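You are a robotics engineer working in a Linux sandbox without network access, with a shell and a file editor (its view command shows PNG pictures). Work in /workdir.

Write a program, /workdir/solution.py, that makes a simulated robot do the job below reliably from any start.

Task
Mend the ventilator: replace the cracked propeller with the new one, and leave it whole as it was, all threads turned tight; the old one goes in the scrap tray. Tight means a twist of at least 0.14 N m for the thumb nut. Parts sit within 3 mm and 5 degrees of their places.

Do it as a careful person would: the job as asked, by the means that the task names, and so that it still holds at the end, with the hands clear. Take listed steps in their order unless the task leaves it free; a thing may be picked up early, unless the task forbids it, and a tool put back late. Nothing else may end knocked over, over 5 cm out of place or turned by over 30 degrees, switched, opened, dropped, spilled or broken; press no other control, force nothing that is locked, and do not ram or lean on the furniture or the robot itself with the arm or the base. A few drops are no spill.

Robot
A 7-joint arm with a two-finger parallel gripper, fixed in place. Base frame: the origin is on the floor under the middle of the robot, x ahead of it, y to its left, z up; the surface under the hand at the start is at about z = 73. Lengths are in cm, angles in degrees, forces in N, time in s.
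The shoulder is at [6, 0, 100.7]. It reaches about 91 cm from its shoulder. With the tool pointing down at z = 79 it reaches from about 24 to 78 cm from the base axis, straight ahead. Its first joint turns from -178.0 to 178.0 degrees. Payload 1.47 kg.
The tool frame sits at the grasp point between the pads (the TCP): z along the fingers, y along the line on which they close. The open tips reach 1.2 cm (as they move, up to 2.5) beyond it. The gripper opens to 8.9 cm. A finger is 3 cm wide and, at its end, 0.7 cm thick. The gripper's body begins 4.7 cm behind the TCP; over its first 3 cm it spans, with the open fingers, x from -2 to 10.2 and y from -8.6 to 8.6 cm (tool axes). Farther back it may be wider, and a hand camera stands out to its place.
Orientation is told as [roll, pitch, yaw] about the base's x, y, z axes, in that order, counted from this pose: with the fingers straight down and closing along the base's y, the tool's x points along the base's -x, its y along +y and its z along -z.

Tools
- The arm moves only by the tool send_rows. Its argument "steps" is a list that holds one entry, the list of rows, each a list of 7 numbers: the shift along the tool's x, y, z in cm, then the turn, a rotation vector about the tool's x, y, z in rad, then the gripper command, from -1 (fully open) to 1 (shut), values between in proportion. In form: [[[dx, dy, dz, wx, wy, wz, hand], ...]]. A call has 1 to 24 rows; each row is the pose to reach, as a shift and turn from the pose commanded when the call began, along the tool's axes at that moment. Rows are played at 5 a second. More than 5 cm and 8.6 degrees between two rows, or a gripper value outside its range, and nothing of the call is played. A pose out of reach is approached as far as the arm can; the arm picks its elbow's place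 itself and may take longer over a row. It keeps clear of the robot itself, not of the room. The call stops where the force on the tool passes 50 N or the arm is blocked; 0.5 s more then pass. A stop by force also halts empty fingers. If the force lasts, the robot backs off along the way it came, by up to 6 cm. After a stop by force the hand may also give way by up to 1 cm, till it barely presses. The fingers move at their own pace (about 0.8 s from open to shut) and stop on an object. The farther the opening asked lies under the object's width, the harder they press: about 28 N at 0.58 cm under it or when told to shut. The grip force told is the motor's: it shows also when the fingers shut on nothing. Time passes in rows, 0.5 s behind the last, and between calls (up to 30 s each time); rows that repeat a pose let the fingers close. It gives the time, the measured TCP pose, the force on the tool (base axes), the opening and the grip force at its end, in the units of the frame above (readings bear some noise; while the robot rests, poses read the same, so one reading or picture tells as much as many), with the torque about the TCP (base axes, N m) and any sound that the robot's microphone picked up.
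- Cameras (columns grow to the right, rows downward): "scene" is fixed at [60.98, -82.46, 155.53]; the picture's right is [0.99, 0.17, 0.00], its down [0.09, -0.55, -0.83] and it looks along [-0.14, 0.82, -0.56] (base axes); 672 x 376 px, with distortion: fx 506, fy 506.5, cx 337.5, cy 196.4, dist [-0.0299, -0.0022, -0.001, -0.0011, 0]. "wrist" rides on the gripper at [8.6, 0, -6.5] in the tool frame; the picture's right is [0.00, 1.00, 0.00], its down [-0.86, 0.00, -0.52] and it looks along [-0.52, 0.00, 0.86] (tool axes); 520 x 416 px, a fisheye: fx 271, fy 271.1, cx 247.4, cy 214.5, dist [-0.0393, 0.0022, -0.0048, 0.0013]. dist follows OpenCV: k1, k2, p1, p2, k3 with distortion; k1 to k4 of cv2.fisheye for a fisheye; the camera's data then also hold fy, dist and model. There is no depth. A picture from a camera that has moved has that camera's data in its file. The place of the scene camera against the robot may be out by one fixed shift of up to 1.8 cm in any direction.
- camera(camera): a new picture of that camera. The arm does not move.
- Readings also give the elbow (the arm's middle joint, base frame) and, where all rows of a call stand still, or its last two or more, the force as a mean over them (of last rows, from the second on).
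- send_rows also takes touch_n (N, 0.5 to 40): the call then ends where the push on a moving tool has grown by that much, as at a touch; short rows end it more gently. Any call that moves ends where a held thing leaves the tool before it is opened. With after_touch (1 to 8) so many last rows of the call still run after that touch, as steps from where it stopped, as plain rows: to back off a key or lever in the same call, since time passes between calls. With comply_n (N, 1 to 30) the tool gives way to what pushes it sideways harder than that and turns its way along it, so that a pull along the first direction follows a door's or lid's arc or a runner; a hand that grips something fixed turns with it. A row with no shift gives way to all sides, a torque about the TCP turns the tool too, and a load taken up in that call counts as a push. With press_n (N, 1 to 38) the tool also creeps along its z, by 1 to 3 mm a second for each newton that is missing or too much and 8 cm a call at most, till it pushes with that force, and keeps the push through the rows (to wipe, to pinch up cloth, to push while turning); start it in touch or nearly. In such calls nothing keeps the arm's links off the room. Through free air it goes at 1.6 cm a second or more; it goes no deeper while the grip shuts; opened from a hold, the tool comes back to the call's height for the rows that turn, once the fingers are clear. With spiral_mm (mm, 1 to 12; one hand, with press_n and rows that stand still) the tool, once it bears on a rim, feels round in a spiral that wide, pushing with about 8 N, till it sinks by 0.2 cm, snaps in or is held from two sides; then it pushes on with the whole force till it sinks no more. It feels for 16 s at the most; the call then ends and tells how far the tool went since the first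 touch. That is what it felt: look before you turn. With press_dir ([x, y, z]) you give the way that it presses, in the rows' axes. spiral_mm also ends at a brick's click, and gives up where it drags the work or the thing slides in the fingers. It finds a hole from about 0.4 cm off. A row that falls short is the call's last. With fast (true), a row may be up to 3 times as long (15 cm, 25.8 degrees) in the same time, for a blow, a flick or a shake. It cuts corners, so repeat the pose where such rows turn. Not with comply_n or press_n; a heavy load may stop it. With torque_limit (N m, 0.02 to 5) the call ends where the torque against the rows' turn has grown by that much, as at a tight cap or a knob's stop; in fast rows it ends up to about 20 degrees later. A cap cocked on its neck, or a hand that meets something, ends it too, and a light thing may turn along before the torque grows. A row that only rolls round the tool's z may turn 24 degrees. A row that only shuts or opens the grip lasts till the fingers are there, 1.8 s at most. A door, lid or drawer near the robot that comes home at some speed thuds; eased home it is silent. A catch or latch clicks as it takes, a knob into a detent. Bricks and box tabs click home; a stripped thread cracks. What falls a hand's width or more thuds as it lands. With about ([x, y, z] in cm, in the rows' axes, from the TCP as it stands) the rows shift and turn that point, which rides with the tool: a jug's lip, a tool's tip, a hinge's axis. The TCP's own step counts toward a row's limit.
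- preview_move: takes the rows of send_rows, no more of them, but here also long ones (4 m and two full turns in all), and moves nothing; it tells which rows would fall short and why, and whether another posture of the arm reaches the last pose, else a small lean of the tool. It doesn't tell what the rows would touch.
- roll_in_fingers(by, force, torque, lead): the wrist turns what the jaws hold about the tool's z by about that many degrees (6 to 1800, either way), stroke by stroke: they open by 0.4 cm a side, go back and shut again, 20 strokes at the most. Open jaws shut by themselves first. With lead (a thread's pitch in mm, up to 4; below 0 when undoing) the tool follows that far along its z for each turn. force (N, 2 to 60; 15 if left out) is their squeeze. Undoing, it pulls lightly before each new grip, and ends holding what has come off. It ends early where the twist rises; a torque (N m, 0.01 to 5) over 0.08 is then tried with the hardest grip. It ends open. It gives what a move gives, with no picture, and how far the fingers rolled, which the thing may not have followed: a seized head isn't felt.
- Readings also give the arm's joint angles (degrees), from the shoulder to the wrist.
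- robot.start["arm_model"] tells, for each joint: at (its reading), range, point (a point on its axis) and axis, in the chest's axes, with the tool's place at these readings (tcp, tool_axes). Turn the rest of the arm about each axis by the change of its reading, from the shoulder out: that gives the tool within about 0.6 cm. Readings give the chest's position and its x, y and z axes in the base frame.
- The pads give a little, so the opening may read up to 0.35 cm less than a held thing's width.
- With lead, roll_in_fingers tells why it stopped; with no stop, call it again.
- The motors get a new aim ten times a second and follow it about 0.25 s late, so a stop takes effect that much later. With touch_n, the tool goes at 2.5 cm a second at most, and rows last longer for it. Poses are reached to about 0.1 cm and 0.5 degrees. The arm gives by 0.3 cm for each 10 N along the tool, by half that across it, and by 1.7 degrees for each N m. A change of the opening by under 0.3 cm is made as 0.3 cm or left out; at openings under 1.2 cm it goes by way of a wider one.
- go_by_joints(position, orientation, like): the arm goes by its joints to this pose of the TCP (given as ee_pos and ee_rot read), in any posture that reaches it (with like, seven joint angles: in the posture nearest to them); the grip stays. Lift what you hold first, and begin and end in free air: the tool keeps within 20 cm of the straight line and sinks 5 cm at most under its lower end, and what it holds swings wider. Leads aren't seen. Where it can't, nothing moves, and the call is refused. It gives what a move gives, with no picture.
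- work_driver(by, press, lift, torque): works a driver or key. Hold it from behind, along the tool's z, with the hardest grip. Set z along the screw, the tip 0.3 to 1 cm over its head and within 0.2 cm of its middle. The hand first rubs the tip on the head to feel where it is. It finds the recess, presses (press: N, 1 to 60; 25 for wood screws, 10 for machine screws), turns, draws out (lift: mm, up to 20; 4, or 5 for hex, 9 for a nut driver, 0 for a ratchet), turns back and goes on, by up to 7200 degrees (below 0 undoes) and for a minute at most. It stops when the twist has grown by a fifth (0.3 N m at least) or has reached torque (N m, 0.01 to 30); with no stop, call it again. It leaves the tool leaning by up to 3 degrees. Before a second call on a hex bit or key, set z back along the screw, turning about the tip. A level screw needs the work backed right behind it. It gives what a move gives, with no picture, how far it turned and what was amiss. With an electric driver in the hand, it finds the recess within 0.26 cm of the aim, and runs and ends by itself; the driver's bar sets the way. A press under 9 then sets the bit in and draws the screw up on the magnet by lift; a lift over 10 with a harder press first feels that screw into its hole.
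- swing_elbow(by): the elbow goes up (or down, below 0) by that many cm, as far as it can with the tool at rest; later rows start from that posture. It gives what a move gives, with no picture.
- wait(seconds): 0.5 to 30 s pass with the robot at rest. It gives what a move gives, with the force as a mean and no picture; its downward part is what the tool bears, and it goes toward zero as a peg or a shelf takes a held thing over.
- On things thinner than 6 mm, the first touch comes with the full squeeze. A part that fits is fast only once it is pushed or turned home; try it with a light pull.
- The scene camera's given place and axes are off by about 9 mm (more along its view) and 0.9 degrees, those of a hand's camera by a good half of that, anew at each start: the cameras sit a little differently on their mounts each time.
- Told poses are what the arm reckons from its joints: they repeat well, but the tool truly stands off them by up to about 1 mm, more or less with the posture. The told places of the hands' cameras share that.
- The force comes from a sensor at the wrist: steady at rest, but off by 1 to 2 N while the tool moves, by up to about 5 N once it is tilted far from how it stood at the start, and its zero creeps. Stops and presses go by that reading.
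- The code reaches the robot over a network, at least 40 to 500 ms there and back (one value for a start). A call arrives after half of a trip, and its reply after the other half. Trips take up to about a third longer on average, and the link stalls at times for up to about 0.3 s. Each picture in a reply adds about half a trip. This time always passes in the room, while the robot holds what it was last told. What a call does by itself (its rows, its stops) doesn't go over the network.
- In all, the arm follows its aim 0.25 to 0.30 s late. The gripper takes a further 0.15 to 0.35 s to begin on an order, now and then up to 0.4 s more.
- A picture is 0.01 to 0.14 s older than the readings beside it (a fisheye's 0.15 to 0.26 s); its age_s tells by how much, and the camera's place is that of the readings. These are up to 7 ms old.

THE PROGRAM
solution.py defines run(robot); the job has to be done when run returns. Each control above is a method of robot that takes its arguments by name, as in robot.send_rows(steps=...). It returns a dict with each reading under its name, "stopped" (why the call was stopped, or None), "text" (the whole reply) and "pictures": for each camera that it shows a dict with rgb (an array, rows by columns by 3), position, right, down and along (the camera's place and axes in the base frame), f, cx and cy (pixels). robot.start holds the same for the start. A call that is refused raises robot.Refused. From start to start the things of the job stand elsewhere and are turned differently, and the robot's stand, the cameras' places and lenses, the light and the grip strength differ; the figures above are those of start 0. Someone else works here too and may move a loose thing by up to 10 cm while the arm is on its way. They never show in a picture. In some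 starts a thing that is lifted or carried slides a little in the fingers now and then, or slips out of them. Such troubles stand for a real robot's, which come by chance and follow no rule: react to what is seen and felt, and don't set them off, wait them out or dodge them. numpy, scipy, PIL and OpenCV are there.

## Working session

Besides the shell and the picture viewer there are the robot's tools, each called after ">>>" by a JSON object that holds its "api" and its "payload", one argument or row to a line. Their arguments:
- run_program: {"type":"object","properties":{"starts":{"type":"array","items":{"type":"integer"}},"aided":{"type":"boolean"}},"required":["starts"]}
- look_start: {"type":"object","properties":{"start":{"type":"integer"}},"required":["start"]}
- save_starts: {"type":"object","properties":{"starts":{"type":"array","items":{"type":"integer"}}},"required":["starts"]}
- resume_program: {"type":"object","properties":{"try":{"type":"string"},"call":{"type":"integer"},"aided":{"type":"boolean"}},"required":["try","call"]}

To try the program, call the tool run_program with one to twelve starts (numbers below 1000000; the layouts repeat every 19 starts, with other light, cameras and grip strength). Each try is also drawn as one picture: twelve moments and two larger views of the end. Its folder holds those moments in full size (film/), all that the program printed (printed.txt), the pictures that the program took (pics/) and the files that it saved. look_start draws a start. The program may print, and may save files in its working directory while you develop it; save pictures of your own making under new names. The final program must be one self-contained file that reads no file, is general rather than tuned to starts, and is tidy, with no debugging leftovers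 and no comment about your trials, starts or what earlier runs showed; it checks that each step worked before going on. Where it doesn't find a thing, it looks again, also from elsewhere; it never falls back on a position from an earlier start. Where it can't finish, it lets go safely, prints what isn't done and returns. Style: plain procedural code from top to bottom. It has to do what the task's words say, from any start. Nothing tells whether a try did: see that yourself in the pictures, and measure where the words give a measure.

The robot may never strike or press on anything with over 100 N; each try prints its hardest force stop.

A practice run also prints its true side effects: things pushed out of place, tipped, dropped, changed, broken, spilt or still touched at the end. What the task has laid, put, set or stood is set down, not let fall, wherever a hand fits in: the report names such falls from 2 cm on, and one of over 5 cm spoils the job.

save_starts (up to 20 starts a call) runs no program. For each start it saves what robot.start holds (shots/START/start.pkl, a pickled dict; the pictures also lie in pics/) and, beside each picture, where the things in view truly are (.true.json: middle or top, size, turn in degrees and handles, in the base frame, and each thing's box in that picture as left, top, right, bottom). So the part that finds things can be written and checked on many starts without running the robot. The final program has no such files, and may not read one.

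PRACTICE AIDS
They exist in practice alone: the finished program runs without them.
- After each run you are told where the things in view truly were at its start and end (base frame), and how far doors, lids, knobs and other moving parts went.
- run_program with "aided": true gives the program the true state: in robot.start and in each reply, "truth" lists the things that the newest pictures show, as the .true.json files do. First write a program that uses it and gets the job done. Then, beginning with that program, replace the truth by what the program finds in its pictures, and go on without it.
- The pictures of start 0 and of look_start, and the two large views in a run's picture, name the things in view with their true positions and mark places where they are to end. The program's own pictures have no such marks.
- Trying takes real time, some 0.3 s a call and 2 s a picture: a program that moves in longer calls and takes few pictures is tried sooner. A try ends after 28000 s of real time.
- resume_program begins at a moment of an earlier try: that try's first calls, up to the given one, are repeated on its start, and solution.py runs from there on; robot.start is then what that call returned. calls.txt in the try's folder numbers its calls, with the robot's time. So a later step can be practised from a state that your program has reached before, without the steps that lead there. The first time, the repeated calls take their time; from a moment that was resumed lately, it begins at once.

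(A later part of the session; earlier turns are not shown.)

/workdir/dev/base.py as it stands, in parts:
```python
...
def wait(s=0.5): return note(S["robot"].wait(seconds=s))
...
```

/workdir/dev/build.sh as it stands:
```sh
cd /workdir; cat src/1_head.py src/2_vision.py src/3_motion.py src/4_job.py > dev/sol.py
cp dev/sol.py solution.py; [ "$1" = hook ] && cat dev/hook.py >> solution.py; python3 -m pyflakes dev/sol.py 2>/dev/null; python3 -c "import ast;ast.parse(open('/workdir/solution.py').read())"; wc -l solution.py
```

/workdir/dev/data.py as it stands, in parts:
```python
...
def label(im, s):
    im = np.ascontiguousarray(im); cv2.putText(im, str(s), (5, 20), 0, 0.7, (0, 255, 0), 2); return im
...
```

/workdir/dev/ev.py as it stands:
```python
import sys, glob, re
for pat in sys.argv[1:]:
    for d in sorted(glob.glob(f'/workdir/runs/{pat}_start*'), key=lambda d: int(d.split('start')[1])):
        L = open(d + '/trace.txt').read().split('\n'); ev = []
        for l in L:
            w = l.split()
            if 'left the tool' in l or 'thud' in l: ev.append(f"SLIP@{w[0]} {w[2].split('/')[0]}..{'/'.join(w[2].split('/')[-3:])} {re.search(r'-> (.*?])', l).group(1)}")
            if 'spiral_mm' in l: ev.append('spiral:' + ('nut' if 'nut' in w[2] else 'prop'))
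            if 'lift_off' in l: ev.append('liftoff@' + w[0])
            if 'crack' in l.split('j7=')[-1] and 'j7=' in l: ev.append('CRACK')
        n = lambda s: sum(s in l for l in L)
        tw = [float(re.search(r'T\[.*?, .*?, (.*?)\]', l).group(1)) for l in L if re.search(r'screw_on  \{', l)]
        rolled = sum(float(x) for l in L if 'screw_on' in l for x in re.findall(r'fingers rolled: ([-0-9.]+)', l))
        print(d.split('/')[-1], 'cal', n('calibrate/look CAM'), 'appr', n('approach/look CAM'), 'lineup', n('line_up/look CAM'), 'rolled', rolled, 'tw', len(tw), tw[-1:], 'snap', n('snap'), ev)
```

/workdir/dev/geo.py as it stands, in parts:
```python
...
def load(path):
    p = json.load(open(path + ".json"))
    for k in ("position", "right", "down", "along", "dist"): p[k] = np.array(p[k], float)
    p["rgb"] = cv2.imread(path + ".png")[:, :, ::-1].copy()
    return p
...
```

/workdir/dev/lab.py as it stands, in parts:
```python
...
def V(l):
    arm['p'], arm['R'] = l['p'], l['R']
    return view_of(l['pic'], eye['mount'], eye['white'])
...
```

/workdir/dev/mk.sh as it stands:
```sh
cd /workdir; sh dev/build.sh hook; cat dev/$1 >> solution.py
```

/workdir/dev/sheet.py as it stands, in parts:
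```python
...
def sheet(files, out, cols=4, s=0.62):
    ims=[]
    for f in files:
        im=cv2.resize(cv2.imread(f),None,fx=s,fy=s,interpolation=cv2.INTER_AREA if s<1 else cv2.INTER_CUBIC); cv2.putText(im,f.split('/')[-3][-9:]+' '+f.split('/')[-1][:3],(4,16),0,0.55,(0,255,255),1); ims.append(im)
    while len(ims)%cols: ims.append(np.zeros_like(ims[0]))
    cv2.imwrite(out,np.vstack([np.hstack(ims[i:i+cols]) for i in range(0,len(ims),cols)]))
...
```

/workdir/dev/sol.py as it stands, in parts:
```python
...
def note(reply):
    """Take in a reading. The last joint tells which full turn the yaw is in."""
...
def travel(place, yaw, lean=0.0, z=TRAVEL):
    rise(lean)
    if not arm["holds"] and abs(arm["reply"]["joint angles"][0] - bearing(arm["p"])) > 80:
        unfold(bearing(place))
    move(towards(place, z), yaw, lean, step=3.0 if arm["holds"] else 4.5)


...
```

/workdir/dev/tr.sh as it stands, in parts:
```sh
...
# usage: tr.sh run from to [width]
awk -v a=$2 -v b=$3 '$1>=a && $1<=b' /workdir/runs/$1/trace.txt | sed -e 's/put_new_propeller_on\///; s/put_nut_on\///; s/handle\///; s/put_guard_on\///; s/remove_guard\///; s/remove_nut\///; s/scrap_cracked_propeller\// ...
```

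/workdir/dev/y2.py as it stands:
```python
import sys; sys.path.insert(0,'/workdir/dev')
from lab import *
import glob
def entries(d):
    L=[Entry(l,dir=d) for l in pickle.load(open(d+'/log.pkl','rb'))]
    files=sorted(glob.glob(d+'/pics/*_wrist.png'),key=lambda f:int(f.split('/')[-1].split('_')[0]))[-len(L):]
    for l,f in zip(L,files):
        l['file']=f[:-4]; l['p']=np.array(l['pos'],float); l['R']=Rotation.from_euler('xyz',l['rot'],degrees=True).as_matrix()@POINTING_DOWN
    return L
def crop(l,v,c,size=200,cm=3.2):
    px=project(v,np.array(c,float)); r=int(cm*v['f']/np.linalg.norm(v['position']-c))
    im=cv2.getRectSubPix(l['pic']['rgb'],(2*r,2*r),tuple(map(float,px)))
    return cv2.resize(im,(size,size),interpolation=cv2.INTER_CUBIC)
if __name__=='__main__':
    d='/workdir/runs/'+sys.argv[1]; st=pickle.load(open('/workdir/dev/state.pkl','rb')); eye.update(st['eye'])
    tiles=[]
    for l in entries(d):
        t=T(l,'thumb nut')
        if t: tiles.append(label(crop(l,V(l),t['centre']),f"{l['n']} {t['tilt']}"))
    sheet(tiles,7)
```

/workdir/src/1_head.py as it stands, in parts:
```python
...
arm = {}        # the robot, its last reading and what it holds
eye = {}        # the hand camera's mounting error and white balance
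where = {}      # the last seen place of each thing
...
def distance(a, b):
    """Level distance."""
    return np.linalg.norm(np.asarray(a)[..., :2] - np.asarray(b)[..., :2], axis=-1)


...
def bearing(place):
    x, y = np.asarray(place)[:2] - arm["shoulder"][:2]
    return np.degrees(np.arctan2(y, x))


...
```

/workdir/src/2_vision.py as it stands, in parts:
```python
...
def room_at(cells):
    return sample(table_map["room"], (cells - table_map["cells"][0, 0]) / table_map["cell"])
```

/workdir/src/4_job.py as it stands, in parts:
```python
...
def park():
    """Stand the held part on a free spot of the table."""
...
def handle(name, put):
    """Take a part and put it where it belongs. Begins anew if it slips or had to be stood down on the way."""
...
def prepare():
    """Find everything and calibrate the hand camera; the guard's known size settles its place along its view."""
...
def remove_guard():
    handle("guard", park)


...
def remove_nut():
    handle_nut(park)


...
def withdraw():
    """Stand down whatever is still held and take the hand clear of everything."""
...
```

```bash
cd /workdir; grep -v "CAM\|wait {" runs/061_start104/trace.txt | sed -e 's/put_nut_on\///; s/handle_nut\///; s/handle\///; s/_test\///' | sed -E 's/ e[0-9]+ j7=[-0-9.]+ J\[[^]]*\]b[-0-9]+//; s/the force on the tool changed.*/TOUCH/' | cut -c1-220 | awk 'NR<=22 || /holds_fast|pull_guard|withdraw|press_n/'
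```

```text
1 t657.0 let_go/set_fingers/stay  {'n': 1, 'd': [0.0, 0.0, 0.0]} -> [61.74, 10.26, 88.82] [0.0, 26.0, -169.5] F[-0.08, -0.01, 0.32] T[-0.01, 0.02, 0.02] g4.8 
2 t658.4 let_go/move  {'n': 4, 'd': [1.1, 0.0, -2.25]} -> [61.81, 10.22, 91.31] [0.0, 26.0, -169.5] F[-0.1, 0.0, 0.2] T[0.0, 0.0, 0.01] g4.8 
3 t660.0 let_go/rise/move  {'n': 5, 'd': [1.18, -0.0, -2.42]} -> [61.79, 10.2, 94.0] [0.2, -0.2, -169.6] F[0.2, 0.2, 0.0] T[-0.03, 0.04, 0.01] g4.8 
# put_nut_on after call 3
4 t660.9 take/approach/set_fingers/stay  {'n': 1, 'd': [0.0, 0.0, 0.0]} -> [61.79, 10.21, 94.0] [0.2, -0.2, -169.6] F[0.2, 0.15, 0.12] T[-0.02, 0.04, 0.01] g4.8 
5 t664.7 take/approach/travel/move  {'n': 16, 'd': [-0.02, -0.04, -0.0]} -> [61.79, 10.24, 93.96] [0.1, 0.1, -49.7] F[0.3, 0.0, 0.1] T[-0.01, 0.05, 0.01] g4.8 
8 t667.8 take/approach/locate/search/travel/move  {'n': 5, 'd': [12.83, -6.76, -0.03]} -> [48.24, 15.79, 93.97] [0.2, 0.0, -49.8] F[0.2, 0.2, 0.3] T[-0.03, 0.04, 0.01] g4.8 
11 t671.5 take/approach/locate/search/travel/move  {'n': 8, 'd': [-0.1, -0.02, -0.04]} -> [48.37, 15.66, 94.08] [-0.2, 0.0, 0.5] F[0.2, 0.2, 0.2] T[-0.03, 0.05, 0.01] g4.8 
14 t677.8 take/approach/locate/search/travel/move  {'n': 21, 'd': [0.03, 0.02, 0.06]} -> [48.35, 15.71, 94.03] [-0.1, 0.1, -159.6] F[0.3, 0.2, 0.3] T[-0.04, 0.05, 0.01] g4.8 
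15 t679.3 take/approach/locate/search/travel/move  {'n': 4, 'd': [-0.03, 0.03, 0.03]} -> [48.32, 15.61, 94.0] [0.0, 0.1, -179.8] F[0.3, 0.1, 0.3] T[-0.03, 0.05, 0.01] g4.8 
18 t684.8 take/approach/travel/move  {'n': 17, 'd': [0.01, -0.11, 0.01]} -> [48.31, 15.71, 94.0] [-0.1, 0.2, -55.1] F[0.3, 0.1, 0.1] T[-0.02, 0.05, 0.01] g4.8 
19 t689.2 take/approach/move  {'touch_n': 8, 'n': 19, 'd': [-0.04, 0.04, 8.6]} -> [48.37, 15.74, 85.35] [-0.1, 0.2, -55.2] F[0.2, 0.1, 0.3] T[-0.02, 0.03, 0.01] g4.8 
22 t693.0 take/approach/move  {'touch_n': 8, 'n': 10, 'd': [-0.1, 0.02, 4.16]} -> [48.45, 15.68, 81.2] [0.0, -0.4, -55.1] F[0.4, 0.0, 0.2] T[-0.01, 0.06, 0.01] g4.8 
25 t696.2 take/approach/move  {'touch_n': 3, 'n': 7, 'd': [0.02, -0.02, 2.82]} -> [48.38, 15.69, 78.39] [0.1, 0.0, -54.6] F[0.2, 0.0, 0.3] T[-0.01, 0.03, 0.01] g4.8 
28 t699.4 take/squeeze/set_fingers/stay  {'n': 1, 'd': [0.0, 0.0, 0.0]} -> [48.39, 15.7, 78.42] [0.2, 0.0, -54.6] F[0.17, 0.02, 0.36] T[0.0, 0.03, 0.01] g2.92 
29 t700.8 step/take/move  {'touch_n': 6, 'n': 4, 'd': [0.0, 0.01, -1.48]} -> [48.43, 15.69, 79.87] [-0.3, 0.2, -54.6] F[0.1, 0.2, 0.1] T[-0.03, 0.02, 0.01] g2.92 
30 t703.0 take/rise/move  {'n': 7, 'd': [0.05, -0.07, -14.13]} -> [48.36, 15.68, 93.98] [0.3, 0.0, -54.6] F[0.0, 0.1, -0.1] T[-0.02, 0.01, 0.0] g2.92 
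31 t705.9 fit_nut/slide_on_shaft/line_up/travel/move  {'n': 11, 'd': [24.84, 15.79, 0.06]} -> [46.88, 45.08, 93.91] [0.0, 0.2, 17.7] F[0.2, 0.1, -0.2] T[-0.04, 0.03, 0.01] g2.92 
34 t708.5 fit_nut/slide_on_shaft/line_up/move  {'n': 4, 'd': [0.04, 0.03, 3.62]} -> [46.88, 45.05, 90.3] [-0.2, -0.2, 18.1] F[0.1, 0.0, 0.2] T[0.0, 0.03, 0.01] g2.92 
37 t711.9 fit_nut/slide_on_shaft/lower_on/move  {'touch_n': 2.5, 'n': 10, 'd': [0.04, 0.04, 2.15]} -> [46.87, 45.09, 88.76] [-0.2, -0.1, 17.6] F[0.5, 0.0, 0.6] T[-0.01, 0.03, 0.0] g2.96 stopped in row 8: TOUCH
38 t714.1 fit_nut/slide_on_shaft/stay  {'press_n': 5, 'comply_n': 2, 'n': 8, 'd': [0.0, 0.0, 0.0]} -> [46.87, 45.09, 88.76] [0.0, 0.0, 17.5] F[-0.27, -1.35, 4.46] T[-0.08, -0.01, 0.02] g2.96 
39 t716.3 fit_nut/slide_on_shaft/ease_off/stay  {'press_n': 1, 'comply_n': 2, 'n': 8, 'd': [0.0, 0.0, 0.0]} -> [46.88, 45.09, 88.76] [-0.2, 0.1, 17.5] F[1.51, 0.31, 1.96] T[-0.05, -0.1, -0.01] g2.96 
88 t939.9 ease_off/stay  {'press_n': 1, 'comply_n': 2, 'n': 8, 'd': [0.0, 0.0, 0.0]} -> [46.92, 45.12, 90.62] [0.0, 0.2, -39.8] F[-0.08, 0.08, 0.05] T[-0.06, 0.0, 0.01] g4.32 
89 t941.3 holds_fast/draw_up  {'n': 4, 'd': [0.0, 0.0, -0.08]} -> [46.93, 45.11, 90.68] [0.0, 0.2, -39.8] F[-0.07, 0.13, -0.74] T[-0.03, -0.01, 0.01] g4.32 
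90 t942.7 holds_fast/draw_up  {'n': 4, 'd': [0.0, 0.0, -0.08]} -> [46.94, 45.09, 90.76] [0.0, 0.2, -39.8] F[-0.11, 0.08, -0.72] T[-0.02, -0.01, 0.01] g4.32 
91 t944.2 holds_fast/draw_up  {'n': 4, 'd': [0.0, 0.0, -0.08]} -> [46.92, 45.11, 90.85] [0.0, 0.2, -39.8] F[-0.1, 0.07, -0.69] T[-0.03, -0.01, 0.01] g4.32 
92 t945.6 holds_fast/draw_up  {'n': 4, 'd': [0.0, 0.0, -0.08]} -> [46.92, 45.11, 90.89] [0.0, 0.2, -39.8] F[-0.09, 0.04, -0.71] T[-0.02, -0.01, 0.01] g4.32 
93 t947.0 holds_fast/draw_up  {'n': 4, 'd': [0.0, 0.0, -0.08]} -> [46.93, 45.11, 90.97] [0.0, 0.2, -39.8] F[-0.12, 0.01, -0.69] T[-0.02, -0.02, 0.01] g4.32 
103 t960.2 stay  {'press_n': 8, 'comply_n': 3, 'n': 8, 'd': [0.0, 0.0, 0.0]} -> [46.94, 45.12, 90.6] [0.0, -0.3, -40.3] F[-1.51, -1.48, 6.02] T[-0.18, 0.11, 0.02] g4.32 
104 t962.4 stay  {'press_n': 16, 'comply_n': 3, 'n': 8, 'd': [0.0, 0.0, 0.0]} -> [46.95, 45.13, 90.59] [0.0, -0.1, -40.3] F[-2.57, -2.96, 13.77] T[-0.25, 0.09, 0.01] g4.36 
105 t964.6 stay  {'press_n': 24, 'comply_n': 3, 'n': 8, 'd': [0.0, 0.0, 0.0]} -> [46.92, 45.11, 90.56] [0.4, -0.2, -40.3] F[-2.46, -2.78, 21.29] T[-0.23, 0.17, 0.01] g4.36 
106 t966.9 stay  {'press_n': 30, 'comply_n': 3, 'n': 8, 'd': [0.0, 0.0, 0.0]} -> [46.91, 45.09, 90.52] [0.9, -0.2, -40.3] F[-2.09, -2.22, 27.79] T[-0.19, 0.13, 0.01] g4.36 
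107 t969.1 stay  {'press_n': 34, 'comply_n': 3, 'n': 8, 'd': [0.0, 0.0, 0.0]} -> [46.86, 45.07, 90.45] [0.9, -0.2, -40.3] F[-2.36, -2.57, 32.07] T[-0.29, 0.22, 0.0] g4.36 heard: snap
108 t971.3 ease_off/stay  {'press_n': 1, 'comply_n': 2, 'n': 8, 'd': [0.0, 0.0, 0.0]} -> [46.85, 45.07, 90.45] [0.9, -0.4, -40.3] F[3.25, 4.65, 6.83] T[-0.24, 0.18, -0.02] g4.36 
109 t973.5 ease_off/stay  {'press_n': 1, 'comply_n': 2, 'n': 8, 'd': [0.0, 0.0, 0.0]} -> [46.85, 45.08, 90.45] [0.9, -0.5, -40.3] F[0.97, 1.43, 0.32] T[-0.21, 0.13, 0.0] g4.36 
110 t975.0 holds_fast/draw_up  {'n': 4, 'd': [0.0, 0.0, -0.08]} -> [46.85, 45.08, 90.45] [0.9, -0.5, -40.3] F[0.86, 1.25, 0.41] T[-0.18, 0.12, -0.01] g4.36 
111 t976.4 holds_fast/draw_up  {'n': 4, 'd': [0.0, 0.0, -0.08]} -> [46.85, 45.08, 90.45] [0.9, -0.5, -40.3] F[1.23, 1.71, -1.6] T[-0.17, 0.13, -0.01] g4.36 
112 t977.8 holds_fast/draw_up  {'n': 4, 'd': [0.0, 0.0, -0.08]} -> [46.85, 45.07, 90.45] [0.9, -0.5, -40.3] F[1.21, 1.73, -4.32] T[-0.14, 0.11, 0.0] g4.36 
113 t980.1 holds_fast/ease_off/stay  {'press_n': 1, 'comply_n': 2, 'n': 8, 'd': [0.0, 0.0, 0.0]} -> [46.85, 45.07, 90.45] [0.9, -0.5, -40.3] F[-0.16, -0.06, 0.75] T[-0.17, 0.13, -0.01] g4.36 
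114 t981.5 pull_guard_off/draw_up  {'n': 4, 'd': [0.0, 0.0, -0.15]} -> [46.85, 45.07, 90.45] [0.9, -0.5, -40.3] F[1.12, 1.65, -1.65] T[-0.2, 0.12, -0.01] g4.36 
115 t982.9 pull_guard_off/draw_up  {'n': 4, 'd': [0.0, 0.0, -0.15]} -> [46.84, 45.07, 90.45] [0.9, -0.5, -40.3] F[1.74, 2.45, -5.07] T[-0.12, 0.08, 0.0] g4.36 
116 t984.4 pull_guard_off/draw_up  {'n': 4, 'd': [0.0, 0.0, -0.15]} -> [46.84, 45.06, 90.46] [0.9, -0.5, -40.3] F[2.0, 2.75, -6.42] T[-0.09, 0.04, 0.0] g4.36 
117 t985.8 pull_guard_off/draw_up  {'n': 4, 'd': [0.0, 0.0, -0.15]} -> [46.82, 45.03, 90.47] [1.0, -0.4, -40.3] F[1.91, 2.74, -8.93] T[0.03, -0.05, 0.0] g4.36 
118 t987.2 pull_guard_off/draw_up  {'n': 4, 'd': [0.0, 0.0, -0.15]} -> [46.81, 45.02, 90.47] [1.0, -0.4, -40.2] F[1.07, 2.93, -10.37] T[0.08, -0.07, 0.01] g4.36 
119 t988.6 pull_guard_off/draw_up  {'n': 4, 'd': [0.0, 0.0, -0.15]} -> [46.8, 44.95, 90.6] [0.9, -0.5, -40.3] F[0.06, 0.71, -15.12] T[-0.05, -0.02, 0.01] g4.36 
120 t990.1 pull_guard_off/draw_up  {'n': 4, 'd': [0.0, 0.0, -0.15]} -> [46.81, 44.98, 90.72] [0.9, -0.5, -40.3] F[-0.08, 0.1, -16.17] T[-0.04, 0.0, 0.0] g4.36 
121 t991.5 pull_guard_off/draw_up  {'n': 4, 'd': [0.0, 0.0, -0.15]} -> [46.84, 44.93, 90.85] [0.9, -0.5, -40.3] F[-0.09, 0.14, -16.17] T[-0.05, 0.0, 0.01] g4.36 
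122 t992.9 pull_guard_off/draw_up  {'n': 4, 'd': [0.0, 0.0, -0.15]} -> [46.82, 44.98, 91.05] [0.9, -0.5, -40.3] F[-0.23, 0.1, -16.16] T[-0.03, -0.02, 0.0] g4.36 
123 t994.4 pull_guard_off/draw_up  {'n': 4, 'd': [0.0, 0.0, -0.15]} -> [46.84, 44.97, 91.18] [0.9, -0.5, -40.3] F[-0.09, 0.13, -16.08] T[-0.04, 0.0, 0.01] g4.36 
124 t996.4 pull_guard_off/move  {'touch_n': 12, 'n': 7, 'd': [0.07, 0.07, 1.03]} -> [46.75, 45.09, 90.52] [0.2, -0.2, -40.3] F[-2.3, -1.7, -11.1] T[-0.19, 0.02, -0.03] g4.36 
125 t998.5 withdraw/park/set_down/travel/rise/move  {'n': 3, 'd': [-0.01, 0.01, -3.48]} -> [46.82, 45.13, 94.34] [0.0, 0.0, -40.1] F[-0.3, 0.1, -16.5] T[-0.03, -0.05, 0.0] g4.36 
126 t1001.3 withdraw/park/set_down/travel/move  {'n': 10, 'd': [-14.28, -19.88, 0.34]} -> [45.0, 20.67, 94.0] [0.0, 0.0, -30.2] F[0.7, 0.2, -16.4] T[-0.01, -0.05, 0.03] g4.36 
127 t1002.7 withdraw/park/set_down/move  {'n': 5, 'd': [0.08, 0.01, 11.28]} -> [45.2, 20.66, 90.53] [-0.8, -0.4, -30.1] F[-3.2, -1.9, -9.7] T[-0.11, 0.17, 0.03] g4.36 stops so far: 1, the hardest at 64 N | stopped in row
```

```bash
cd /workdir; sh dev/build.sh hook; awk 'length>120' dev/sol.py
```

```text
1248 solution.py
```

>>> {"api": "run_program", "payload": {
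  "starts": [78,128,129,130,131,132,133,134,135,136,137,138],
  "aided": true
}}

```text
start 78: the program ran to its end; ended at 454 s after 176 calls; force stops 0; side effects: none; picture: runs/062_start78/film.png
truly, at the start (base frame, cm): ventilator middle [43.2, 28.9, 79.6], turned -49.0 degrees; new propeller middle [68.7, 15.2, 74.6], turned -94.0 degrees; thumb nut middle [43.2, 28.9, 86.1], turned -49.0 degrees; wire guard middle [43.2, 28.9, 87.5], turned -49.0 degrees; cracked propeller middle [43.2, 28.9, 83.4], turned -49.0 degrees; scrap top [20.0, 43.8, 73.4], turned -52.0 degrees
truly, at the end (base frame, cm): ventilator middle [43.2, 28.9, 79.6], turned -48.0 degrees; new propeller middle [68.7, 15.2, 74.6], turned -94.0 degrees; thumb nut middle [49.8, 20.9, 74.5], turned 152.0 degrees; wire guard middle [64.4, -5.1, 75.2], turned -61.0 degrees; cracked propeller middle [19.8, 43.8, 75.0], turned 51.0 degrees; scrap top [20.0, 43.8, 73.4], turned -52.0 degrees; scrap tray middle [20.0, 43.8, 74.2], turned -52.0 degrees
The nut is not in the fingers; looking for it.
Looked round, but the nut is not to be found; the propeller has to come off.
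Stopped: the nut is neither on the table nor in the housing. Not done: fit the new propeller, screw the nut on tight, snap the guard on

start 128: the program ran to its end; ended at 760 s after 263 calls; force stops 0; side effects: none; picture: runs/062_start128/film.png
truly, at the start (base frame, cm): ventilator middle [46.6, 31.3, 79.6], turned -24.0 degrees; new propeller middle [68.4, 6.8, 74.6], turned -139.0 degrees; thumb nut middle [46.6, 31.3, 86.1], turned -24.0 degrees; wire guard middle [46.6, 31.3, 87.5], turned -24.0 degrees; cracked propeller middle [46.6, 31.3, 83.4], turned -24.0 degrees; scrap top [29.1, 54.5, 73.4], turned -49.0 degrees
truly, at the end (base frame, cm): ventilator middle [46.5, 31.2, 79.6], turned -24.0 degrees; new propeller middle [46.5, 31.2, 83.4], turned -120.0 degrees; thumb nut middle [46.5, 31.2, 86.1], turned -147.0 degrees; wire guard middle [46.5, 31.2, 87.5], turned -23.0 degrees; cracked propeller middle [28.9, 54.5, 75.0], turned 39.0 degrees; scrap top [29.1, 54.5, 73.4], turned -49.0 degrees
The ventilator is mended.

start 129: the program ran to its end; ended at 711 s after 260 calls; force stops 0; side effects: none; picture: runs/062_start129/film.png
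truly, at the start (base frame, cm): ventilator middle [43.9, 36.0, 79.6], turned -46.0 degrees; new propeller middle [55.3, 11.1, 74.6], turned -117.0 degrees; thumb nut middle [43.9, 36.0, 86.1], turned -46.0 degrees; wire guard middle [43.9, 36.0, 87.5], turned -46.0 degrees; cracked propeller middle [43.9, 36.0, 83.4], turned -46.0 degrees; scrap top [21.9, 46.7, 73.4], turned -48.0 degrees; scrap tray middle [21.9, 46.7, 74.2], turned -48.0 degrees; ventilator leaflet middle [64.9, 53.6, 86.3], turned -60.0 degrees
truly, at the end (base frame, cm): ventilator middle [43.9, 36.0, 79.6], turned -46.0 degrees; new propeller middle [43.9, 36.1, 83.4], turned -144.0 degrees; thumb nut middle [43.9, 36.0, 86.1], turned -167.0 degrees; wire guard middle [43.9, 36.0, 87.5], turned -47.0 degrees; cracked propeller middle [22.0, 46.9, 75.0], turned 44.0 degrees; scrap top [21.9, 46.7, 73.4], turned -48.0 degrees; scrap tray middle [21.9, 46.7, 74.2], turned -48.0 degrees
The ventilator is mended.

start 130: the program ran to its end; ended at 701 s after 267 calls; force stops 0; side effects: none; picture: runs/062_start130/film.png
truly, at the start (base frame, cm): ventilator middle [38.5, 39.5, 79.6], turned -57.0 degrees; new propeller middle [52.3, 19.0, 74.6], turned 126.0 degrees; thumb nut middle [38.5, 39.5, 86.1], turned -57.0 degrees; wire guard middle [38.5, 39.5, 87.5], turned -57.0 degrees; cracked propeller middle [38.5, 39.5, 83.4], turned -57.0 degrees; scrap top [22.9, 61.0, 73.4], turned -46.0 degrees
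truly, at the end (base frame, cm): ventilator middle [38.5, 39.5, 79.6], turned -57.0 degrees; new propeller middle [38.5, 39.5, 83.4], turned 115.0 degrees; thumb nut middle [38.5, 39.5, 86.1], turned 5.0 degrees; wire guard middle [38.5, 39.5, 87.5], turned -56.0 degrees; cracked propeller middle [22.4, 60.7, 75.0], turned -40.0 degrees; scrap top [22.9, 61.0, 73.4], turned -46.0 degrees
The ventilator is mended.

start 131: the program ran to its end; ended at 786 s after 301 calls; force stops 0; side effects: none; picture: runs/062_start131/film.png
truly, at the start (base frame, cm): ventilator middle [52.3, 51.3, 79.6], turned -31.0 degrees; new propeller middle [74.7, 34.3, 74.6], turned 88.0 degrees; thumb nut middle [52.3, 51.3, 86.1], turned -31.0 degrees; wire guard middle [52.3, 51.3, 87.5], turned -31.0 degrees; cracked propeller middle [52.3, 51.3, 83.4], turned -31.0 degrees; scrap top [23.4, 57.9, 73.4], turned -52.0 degrees
truly, at the end (base frame, cm): ventilator middle [52.3, 51.3, 79.6], turned -31.0 degrees; new propeller middle [52.2, 51.4, 83.4], turned 49.0 degrees; thumb nut middle [52.3, 51.3, 86.1], turned 32.0 degrees; wire guard middle [52.3, 51.3, 87.5], turned -30.0 degrees; cracked propeller middle [23.1, 58.0, 75.0], turned 47.0 degrees; scrap top [23.4, 57.9, 73.4], turned -52.0 degrees
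The new propeller is not in the fingers; looking for it.
The new propeller is not in the fingers; looking for it.
The ventilator is mended.

start 132: the program ran to its end; ended at 738 s after 274 calls; force stops 0; side effects: none; picture: runs/062_start132/film.png
truly, at the start (base frame, cm): ventilator middle [54.2, 47.9, 79.6], turned -33.0 degrees; new propeller middle [69.1, 24.6, 74.6], turned 38.0 degrees; thumb nut middle [54.2, 47.9, 86.1], turned -33.0 degrees; wire guard middle [54.2, 47.9, 87.5], turned -33.0 degrees; cracked propeller middle [54.2, 47.9, 83.4], turned -33.0 degrees; scrap top [28.3, 58.9, 73.4], turned -64.0 degrees
truly, at the end (base frame, cm): ventilator middle [54.2, 47.9, 79.6], turned -33.0 degrees; new propeller middle [54.1, 47.9, 83.4], turned 48.0 degrees; thumb nut middle [54.2, 47.9, 86.1], turned -27.0 degrees; wire guard middle [54.2, 47.9, 87.5], turned -33.0 degrees; cracked propeller middle [28.0, 59.0, 75.0], turned 43.0 degrees; scrap top [28.3, 58.9, 73.4], turned -64.0 degrees
The ventilator is mended.

start 133: the program ran to its end; ended at 669 s after 256 calls; force stops 0; side effects: none; picture: runs/062_start133/film.png
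truly, at the start (base frame, cm): ventilator middle [51.2, 29.4, 79.6], turned -76.0 degrees; new propeller middle [70.1, 5.3, 74.6], turned 91.0 degrees; thumb nut middle [51.2, 29.4, 86.1], turned -76.0 degrees; wire guard middle [51.2, 29.4, 87.5], turned -76.0 degrees; cracked propeller middle [51.2, 29.4, 83.4], turned -76.0 degrees; scrap top [28.0, 53.3, 73.4], turned -55.0 degrees
truly, at the end (base frame, cm): ventilator middle [51.2, 29.4, 79.6], turned -76.0 degrees; new propeller middle [51.2, 29.3, 83.4], turned 98.0 degrees; thumb nut middle [51.2, 29.4, 86.1], turned -12.0 degrees; wire guard middle [51.2, 29.4, 87.5], turned -76.0 degrees; cracked propeller middle [27.7, 53.3, 75.0], turned -49.0 degrees; scrap top [28.0, 53.3, 73.4], turned -55.0 degrees
The ventilator is mended.

start 134: the program ran to its end; ended at 808 s after 285 calls; force stops 0; side effects: none; picture: runs/062_start134/film.png
truly, at the start (base frame, cm): ventilator middle [50.2, 24.9, 79.6], turned -47.0 degrees; new propeller middle [76.8, 13.0, 74.6], turned -132.0 degrees; thumb nut middle [50.2, 24.9, 86.1], turned -47.0 degrees; wire guard middle [50.2, 24.9, 87.5], turned -47.0 degrees; cracked propeller middle [50.2, 24.9, 83.4], turned -47.0 degrees; scrap top [25.2, 43.2, 73.4], turned -42.0 degrees
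truly, at the end (base frame, cm): ventilator middle [50.2, 24.9, 79.6], turned -47.0 degrees; new propeller middle [50.2, 24.9, 83.4], turned -144.0 degrees; thumb nut middle [50.2, 24.9, 86.1], turned -166.0 degrees; wire guard middle [50.2, 24.9, 87.5], turned -46.0 degrees; cracked propeller middle [25.3, 43.4, 75.0], turned 40.0 degrees; scrap top [25.2, 43.2, 73.4], turned -42.0 degrees
The ventilator is mended.

start 135: the program ran to its end; ended at 762 s after 256 calls; force stops 0; side effects: none; picture: runs/062_start135/film.png
truly, at the start (base frame, cm): ventilator middle [43.2, 28.9, 79.6], turned -49.0 degrees; new propeller middle [68.7, 15.2, 74.6], turned -94.0 degrees; thumb nut middle [43.2, 28.9, 86.1], turned -49.0 degrees; wire guard middle [43.2, 28.9, 87.5], turned -49.0 degrees; cracked propeller middle [43.2, 28.9, 83.4], turned -49.0 degrees; scrap top [20.0, 43.8, 73.4], turned -52.0 degrees
truly, at the end (base frame, cm): ventilator middle [43.1, 28.8, 79.6], turned -49.0 degrees; new propeller middle [43.1, 28.9, 83.4], turned -144.0 degrees; thumb nut middle [43.1, 28.8, 86.1], turned 11.0 degrees; wire guard middle [43.1, 28.8, 87.5], turned -48.0 degrees; cracked propeller middle [20.0, 43.9, 75.0], turned 44.0 degrees; scrap top [20.0, 43.8, 73.4], turned -52.0 degrees; scrap tray middle [20.0, 43.8, 74.2], turned -52.0 degrees
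The ventilator is mended.

start 136: the program ran to its end; ended at 840 s after 272 calls; force stops 0; side effects: none; picture: runs/062_start136/film.png
truly, at the start (base frame, cm): ventilator middle [53.8, 32.5, 79.6], turned -40.0 degrees; new propeller middle [66.9, 12.0, 74.6], turned 20.0 degrees; thumb nut middle [53.8, 32.5, 86.1], turned -40.0 degrees; wire guard middle [53.8, 32.5, 87.5], turned -40.0 degrees; cracked propeller middle [53.8, 32.5, 83.4], turned -40.0 degrees; scrap top [32.5, 49.3, 73.4], turned -12.0 degrees; scrap tray middle [32.5, 49.3, 74.2], turned -12.0 degrees
truly, at the end (base frame, cm): ventilator middle [53.8, 32.5, 79.6], turned -40.0 degrees; new propeller middle [53.7, 32.6, 83.4], turned -45.0 degrees; thumb nut middle [53.8, 32.5, 86.1], turned -161.0 degrees; wire guard middle [53.8, 32.5, 87.5], turned -40.0 degrees; cracked propeller middle [32.4, 49.4, 75.0], turned 32.0 degrees; scrap top [32.5, 49.3, 73.4], turned -12.0 degrees; scrap tray middle [32.5, 49.3, 74.2], turned -12.0 degrees
The ventilator is mended.

start 137: the program ran to its end; ended at 692 s after 256 calls; force stops 0; side effects: none; picture: runs/062_start137/film.png
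truly, at the start (base frame, cm): ventilator middle [47.6, 36.7, 79.6], turned -71.0 degrees; new propeller middle [68.0, 16.3, 74.6], turned 124.0 degrees; thumb nut middle [47.6, 36.7, 86.1], turned -71.0 degrees; wire guard middle [47.6, 36.7, 87.5], turned -71.0 degrees; cracked propeller middle [47.6, 36.7, 83.4], turned -71.0 degrees; scrap top [23.9, 50.0, 73.4], turned -52.0 degrees; scrap tray middle [23.9, 50.0, 74.2], turned -52.0 degrees
truly, at the end (base frame, cm): ventilator middle [47.6, 36.7, 79.6], turned -71.0 degrees; new propeller middle [47.5, 36.7, 83.4], turned -169.0 degrees; thumb nut middle [47.6, 36.7, 86.1], turned -5.0 degrees; wire guard middle [47.6, 36.7, 87.5], turned -71.0 degrees; cracked propeller middle [23.8, 50.1, 75.0], turned -46.0 degrees; scrap top [23.9, 50.0, 73.4], turned -52.0 degrees; scrap tray middle [23.9, 50.0, 74.2], turned -52.0 degrees
The ventilator is mended.

start 138: the program ran to its end; ended at 739 s after 257 calls; force stops 0; side effects: none; picture: runs/062_start138/film.png
truly, at the start (base frame, cm): ventilator middle [58.1, 41.6, 79.6], turned -47.0 degrees; new propeller middle [66.8, 8.7, 74.6], turned -34.0 degrees; thumb nut middle [58.1, 41.6, 86.1], turned -47.0 degrees; wire guard middle [58.1, 41.6, 87.5], turned -47.0 degrees; cracked propeller middle [58.1, 41.6, 83.4], turned -47.0 degrees; scrap top [28.5, 47.6, 73.4], turned -31.0 degrees; scrap tray middle [28.5, 47.6, 74.2], turned -31.0 degrees
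truly, at the end (base frame, cm): ventilator middle [58.1, 41.6, 79.6], turned -47.0 degrees; new propeller middle [58.1, 41.6, 83.4], turned -54.0 degrees; thumb nut middle [58.1, 41.6, 86.1], turned 16.0 degrees; wire guard middle [58.1, 41.6, 87.5], turned -46.0 degrees; cracked propeller middle [28.4, 47.6, 75.0], turned 39.0 degrees; scrap top [28.5, 47.6, 73.4], turned -31.0 degrees; scrap tray middle [28.5, 47.6, 74.2], turned -31.0 degrees
The ventilator is mended.
```

```bash
cd /workdir; python3 dev/ev.py 062; awk '$1>=84 && $1<=128' runs/062_start78/trace.txt | grep -v "wait {" | sed -e 's/remove_nut\///; s/handle_nut\///; s/handle\///; s/ventilator [^;]*; new [^;]*;//; s/; wire.*//' | sed -E 's/ e[0-9]+ j7=[-0-9.]+ J\[[^]]*\]b[-0-9]+//; s/ T\[[^]]*\]//' | cut -c1-200; cd dev; cat > z4.py <<'EOF'
from y2 import *
d='/workdir/runs/062_start78'
st=pickle.load(open(d+'/state_remove_nut.pkl','rb')); eye.update(st['eye'])
L=[l for l in entries(d) if T(l,'thumb nut') and T(l,'thumb nut')['centre'][2]<76]
sheet([label(crop(l,V(l),[49.8,20.9,74.5],240,9),str(l['n'])) for l in L][:15],5)
EOF
python3 z4.py
```

```text
062_start78 cal 10 appr 0 lineup 0 rolled 0 tw 0 [] snap 0 ['SLIP@96 remove_nut..park/set_down/move [53.9, 8.13, 80.46]']
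062_start128 cal 10 appr 9 lineup 6 rolled 2112.0 tw 2 [0.22] snap 1 []
062_start129 cal 10 appr 9 lineup 6 rolled 2113.0 tw 2 [0.24] snap 1 []
062_start130 cal 10 appr 9 lineup 6 rolled 2121.0 tw 3 [0.27] snap 1 []
062_start131 cal 10 appr 15 lineup 6 rolled 2161.0 tw 2 [0.25] snap 1 ['SLIP@153 step..take/rise/move [67.16, 30.66, 94.0]', 'SLIP@172 step..take/rise/move [68.43, 31.03, 81.72]']
062_start132 cal 10 appr 11 lineup 7 rolled 2201.0 tw 1 [0.25] snap 1 []
062_start133 cal 10 appr 9 lineup 6 rolled 2113.0 tw 2 [0.23] snap 1 []
062_start134 cal 10 appr 12 lineup 6 rolled 2161.0 tw 2 [0.26] snap 1 []
062_start135 cal 10 appr 9 lineup 6 rolled 2120.0 tw 1 [0.21] snap 1 []
062_start136 cal 10 appr 11 lineup 6 rolled 2140.0 tw 2 [0.3] snap 1 []
062_start137 cal 10 appr 9 lineup 6 rolled 2161.0 tw 1 [0.24] snap 1 []
062_start138 cal 10 appr 9 lineup 6 rolled 2122.0 tw 7 [0.25] snap 1 []
84 t109.8 take/unscrew/roll/move  {'n': 2, 'd': [0.04, -0.01, 0.01]} -> [43.09, 28.83, 87.96] [-0.3, 0.4, -50.0] F[0.5, -0.4, 0.2] g4.8 
85 t176.4 step/take/unscrew/roll roll_in_fingers {'by': -720, 'force': 25, 'lead': -1.25, 'torque': 0.45} -> [43.14, 28.87, 88.34] [-0.3, 0.2, -50.1] F[0.65, 0.01, 0.08] g4.48 fingers rolled: -720.0 |
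86 t177.4 take/unscrew/roll/move  {'n': 2, 'd': [-0.0, 0.0, 0.14]} -> [43.12, 28.87, 88.2] [0.2, 0.0, -50.1] F[0.6, 0.0, 0.0] g4.48 
87 t241.3 step/take/unscrew/roll roll_in_fingers {'by': -720, 'force': 25, 'lead': -1.25, 'torque': 0.45} -> [43.07, 28.95, 88.53] [-0.2, 0.3, -50.1] F[0.54, 0.09, 0.0] g4.48 fingers rolled: -720.0 | 
88 t242.3 take/unscrew/roll/move  {'n': 2, 'd': [-0.0, 0.0, 0.08]} -> [43.08, 28.92, 88.42] [-0.2, 0.3, -50.1] F[0.6, 0.0, 0.0] g4.48 
89 t307.1 step/take/unscrew/roll roll_in_fingers {'by': -720, 'force': 25, 'lead': -1.25, 'torque': 0.45} -> [43.14, 28.9, 88.79] [-0.3, 0.4, -50.5] F[0.54, 0.18, 0.27] g4.48 fingers rolled: -720.0 | 
90 t308.1 take/unscrew/roll/move  {'n': 2, 'd': [-0.0, 0.0, 0.09]} -> [43.11, 28.91, 88.69] [0.1, -0.2, -50.5] F[0.6, 0.1, 0.2] g4.48 
91 t328.0 step/take/unscrew/roll roll_in_fingers {'by': -720, 'force': 25, 'lead': -1.25, 'torque': 0.45} -> [43.09, 28.9, 89.33] [-0.1, 0.2, 19.3] F[0.6, 0.2, -0.2] g3.0 fingers rolled: -250.0 | stro
92 t328.8 take/squeeze/set_fingers/stay  {'n': 1, 'd': [0.0, 0.0, 0.0]} -> [43.08, 28.89, 89.31] [-0.1, 0.2, 19.3] F[0.62, 0.1, -0.16] g3.0 
93 t329.9 step/take/move  {'touch_n': 6, 'n': 2, 'd': [0.0, -0.0, -0.14]} -> [43.1, 28.87, 89.41] [-0.1, 0.2, 19.3] F[0.6, 0.1, -0.3] g3.0 
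94 t331.1 take/rise/move  {'n': 3, 'd': [0.02, -0.01, -4.59]} -> [43.02, 28.84, 94.02] [-0.1, -0.2, 19.3] F[0.6, 0.2, 0.0] g3.0 
95 t333.8 park/set_down/travel/move  {'n': 10, 'd': [-3.52, -23.2, 0.07]} -> [54.2, 8.11, 93.9] [0.3, 0.0, -49.6] F[0.4, 0.1, -0.2] g3.0 
96 t335.7 park/set_down/move  {'n': 6, 'd': [0.12, -0.21, 13.45]} -> [53.9, 8.13, 80.46] [0.0, 0.1, -50.0] F[0.7, 0.2, 0.0] g0.12 stopped in row 6: the held thing left the tool; the commanded pose is 
97 t336.7 let_go/set_fingers/stay  {'n': 1, 'd': [0.0, 0.0, 0.0]} -> [53.9, 8.12, 80.47] [0.0, 0.1, -50.0] F[0.71, 0.15, -0.03] g4.8 
98 t338.2 step/let_go/move  {'n': 4, 'd': [0.0, 0.0, -2.5]} -> [53.89, 8.11, 82.95] [0.0, 0.1, -50.0] F[0.6, 0.1, -0.2] g4.8 
99 t340.0 let_go/rise/move  {'n': 6, 'd': [0.02, 0.0, -11.05]} -> [53.93, 8.15, 94.03] [0.0, 0.1, -50.0] F[0.7, 0.1, 0.1] g4.8 
100 t340.9 take/approach/set_fingers/stay  {'n': 1, 'd': [0.0, 0.0, 0.0]} -> [53.92, 8.14, 93.99] [0.0, 0.1, -50.0] F[0.61, 0.04, 0.07] g4.8 
101 t341.9 take/approach/travel/move  {'n': 2, 'd': [0.01, -0.02, -0.01]} -> [53.92, 8.14, 94.0] [0.0, 0.1, -50.0] F[0.7, 0.1, -0.1] g4.8 
103 take/approach/locate/search/look CAM  thumb [49.8, 20.9, 74.5] 152.0 90
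104 t345.3 take/approach/locate/search/travel/move  {'n': 6, 'd': [0.01, -0.02, 0.0]} -> [53.88, 8.13, 94.0] [-0.1, -0.2, -10.2] F[0.7, 0.1, 0.0] g4.8 
106 take/approach/locate/search/look CAM  thumb [49.8, 20.9, 74.5] 152.0 90
107 t351.6 take/approach/locate/search/travel/move  {'n': 21, 'd': [-0.02, -0.01, 0.0]} -> [53.87, 8.08, 94.01] [0.1, -0.2, -170.4] F[0.8, 0.1, 0.1] g4.8 
108 t353.1 take/approach/locate/search/travel/move  {'n': 4, 'd': [0.04, -0.04, 0.01]} -> [53.96, 8.08, 94.0] [0.0, 0.2, 169.7] F[0.6, 0.1, 0.0] g4.8 
110 take/approach/locate/search/look CAM  thumb [49.8, 20.9, 74.5] 152.0 90
111 t359.4 take/approach/locate/search/travel/move  {'n': 21, 'd': [-0.03, -0.03, -8.89]} -> [53.82, 8.16, 102.91] [0.0, -0.1, -30.2] F[0.8, 0.1, 0.0] g4.8 
112 t360.9 take/approach/locate/search/travel/move  {'n': 4, 'd': [-0.09, 0.01, -1.09]} -> [53.96, 8.09, 104.05] [0.3, 0.2, -10.4] F[0.4, -0.1, -0.1] g4.8 
114 take/approach/locate/search/look CAM  thumb [49.8, 20.9, 74.5] 152.0 90
115 t365.5 take/approach/locate/search/travel/move  {'n': 12, 'd': [0.06, 0.03, 0.03]} -> [53.91, 8.18, 104.01] [0.1, 0.1, -100.4] F[0.5, 0.2, 0.1] g4.8 
117 take/approach/locate/search/look CAM  thumb [49.8, 20.9, 74.5] 152.0 90
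118 t370.1 take/approach/locate/search/travel/move  {'n': 12, 'd': [-0.03, -0.0, -5.99]} -> [53.88, 8.12, 109.98] [0.1, 0.0, 169.4] F[0.9, 0.2, -0.3] g4.8 
120 take/approach/locate/search/look CAM  thumb [49.8, 20.9, 74.5] 152.0 90
121 t376.5 take/approach/locate/search/travel/move  {'n': 21, 'd': [0.02, -0.01, -1.79]} -> [53.91, 8.1, 111.71] [0.1, 0.1, -30.3] F[0.9, 0.3, 0.1] g4.8 
122 t377.9 take/approach/locate/search/travel/move  {'n': 4, 'd': [0.02, 0.02, -0.29]} -> [53.87, 8.18, 112.05] [0.0, -0.1, -10.5] F[1.0, 0.1, -0.1] g4.8 
124 take/approach/locate/search/look CAM  thumb [49.8, 20.9, 74.5] 152.0 90
125 t383.5 step/scrap_cracked_propeller/locate_tray/search/travel/move  {'n': 13, 'd': [40.0, 27.99, 17.97]} -> [19.77, 42.81, 93.94] [-0.1, -0.1, -10.6] F[0.9, 0.1, 0.1] g4.8 
127 step/scrap_cracked_propeller/locate_tray/search/look CAM  wire [64.4, -5.1, 75.2] -61.0 0; cracked [43.1, 28.9, 83.4] -48.0 0; scrap [20.0, 43.8, 74.2] -52.0 0; ventilator [56.6, 57.9, 86.3] -64.0
128 t387.8 step/scrap_cracked_propeller/locate_housing/search/travel/move  {'n': 8, 'd': [-25.5, -9.39, 0.0]} -> [42.98, 29.04, 93.91] [-0.1, 0.1, -10.5] F[0.8, 0.1, 0.2] g4.8 
```

View /workdir/pics/a.png

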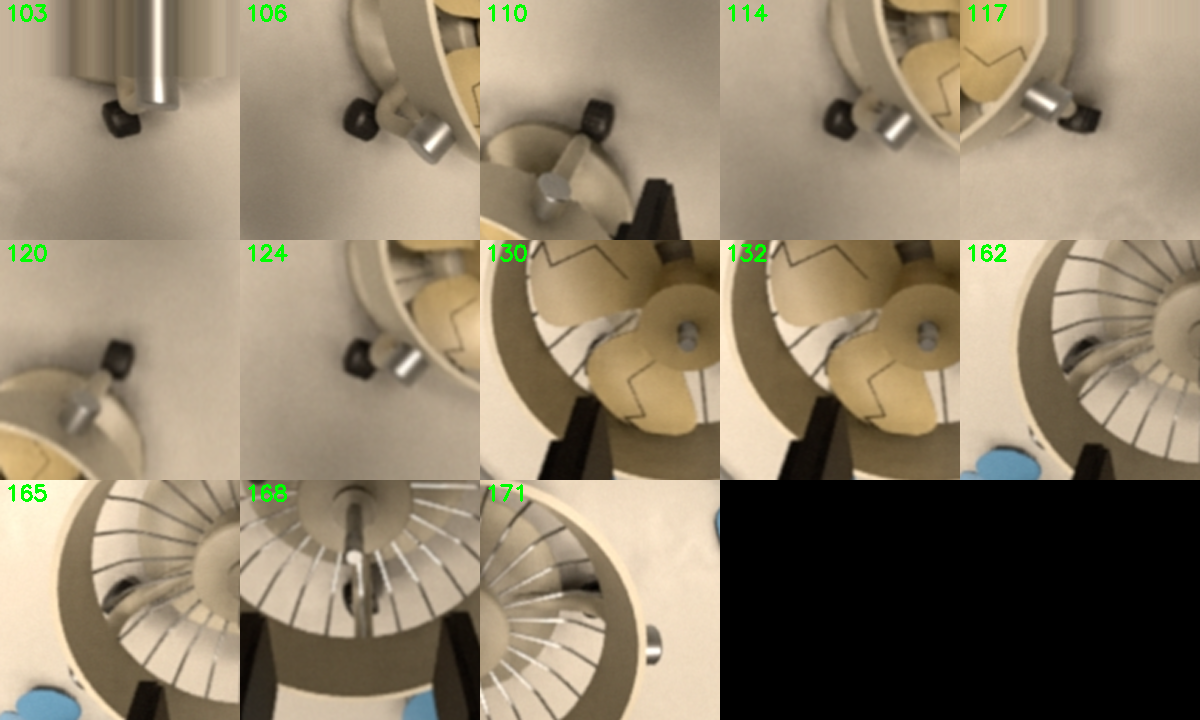

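View /workdir/runs/062_start78/film.png

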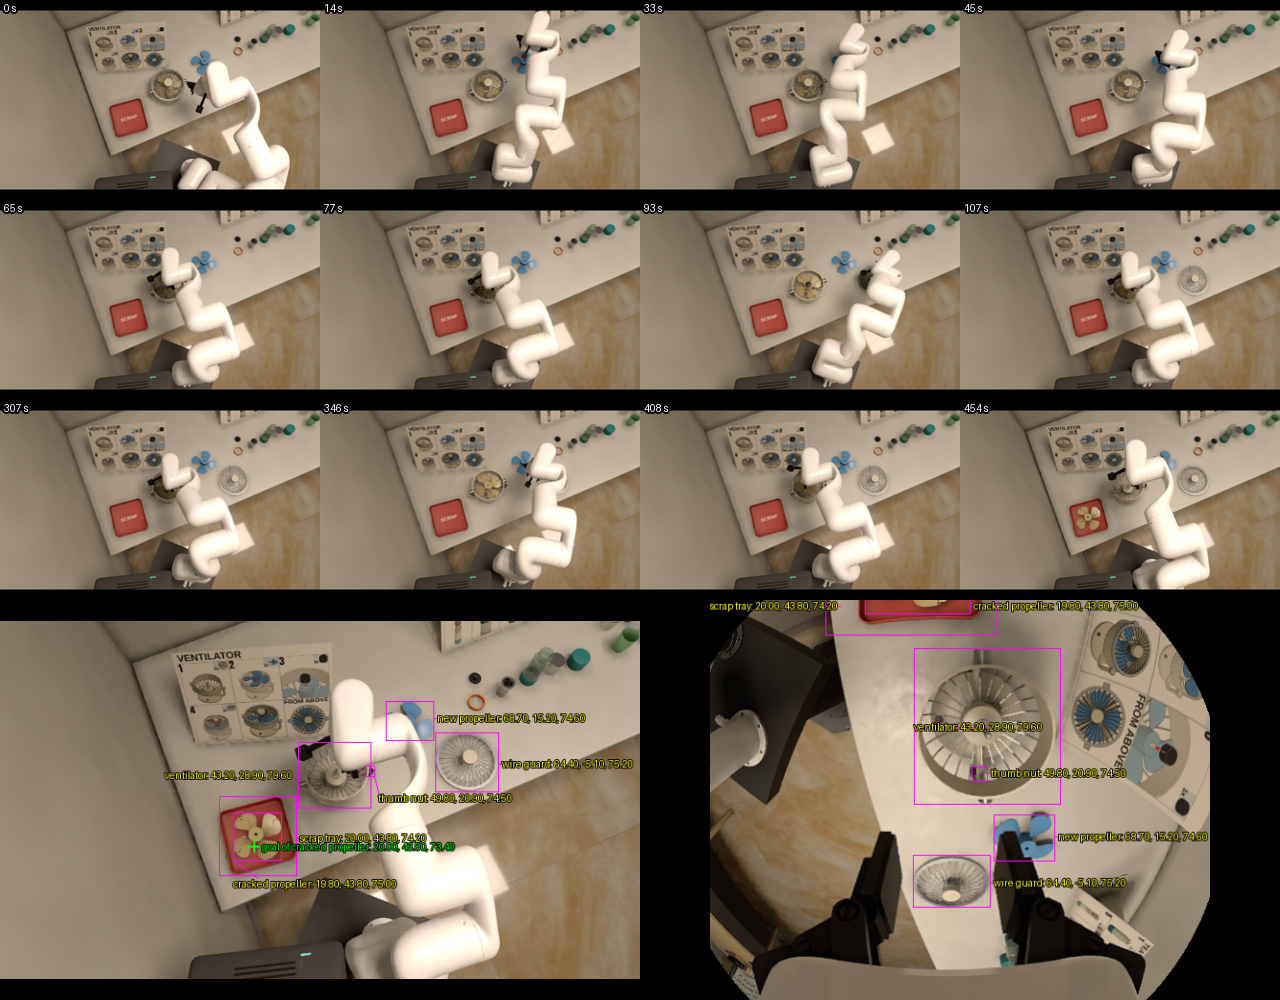

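```bash
cd /workdir/dev; cat > drv6.py <<'EOF'
_plan = {"left": None}
_send = send
def send(rows, **options):
    if _plan["left"] is not None and arm["holds"] == "nut":
        pts = [np.zeros(3)] + [np.array(r[:3], float) for r in rows]
        d = np.cumsum([np.linalg.norm(b - a) for a, b in zip(pts, pts[1:])])
        if d[-1] > _plan["left"] and not options:
            k = int(np.searchsorted(d, _plan["left"]))
            steps = [[*map(float, row), arm["hand"] if i < k - 2 else 0.0] for i, row in enumerate(rows[:k + 2])]
            _plan["left"] = None
            r = arm["robot"].send_rows(steps=[steps])
            _plan["at"] = r["ee_pos"]
            try: note(r); arm["hand"] = 0.0; note(arm["robot"].send_rows(steps=[[[0, 0, 0, 0, 0, 0, 0.0]]]))
            finally:
                arm["robot"].wait(seconds=2.0); arm["robot"].camera(camera="wrist"); t = _nut()
                if t is None: arm["robot"].camera(camera="scene"); t = _nut()
                print("drop at", np.round(_plan["at"]), "->", t, end=" ")
        _plan["left"] -= d[-1]
    return _send(rows, **options)
def _nut():
    t = [t for t in arm["robot"].truth or [] if "thumb" in t["name"]]
    if not t: return None
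    c = np.array(t[0]["centre"])
    return f"{c} tilt {t[0]['tilt']} rH {distance(c, where['housing']):.1f} rG {distance(c, where['guard']):.1f} rP {distance(c, where['new propeller']):.1f} rT {distance(c, where['tray']):.1f} span {distance(c, arm['shoulder']):.0f} room {room_at(c[None, None, :2])[0, 0]:.1f}"
def _test(robot):
    for state in (arm, eye, where, heading, tumbled, table_map): state.clear()
    arm.update(robot=robot, hand=-1.0, holds=None, shoulder=np.add(robot.start["chest position"], robot.start["arm_model"]["point"][1]))
    eye["mount"] = np.zeros(6); note(robot.start)
    prepare(); remove_guard(); remove_nut()
    rng = np.random.default_rng(int(abs(robot.start["ee_pos"][0]) * 1000 + robot.start["pictures"]["wrist"]["f"] * 100))
    def there_and_back():
        travel(where["housing"], bearing(where["housing"]) - 30)
        return park()
    try:
        for i in range(10):
            if robot.n > 640: break
            _plan["left"] = rng.uniform(2, 75)
            handle("nut", there_and_back)
            print("OK n", robot.n)
    except Trouble as e:
        print("FAIL", e, "n", robot.n, _nut())
    _plan["left"] = None
    withdraw()
EOF
cd ..; sh dev/mk.sh drv6.py
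```

```text
1248 solution.py
```

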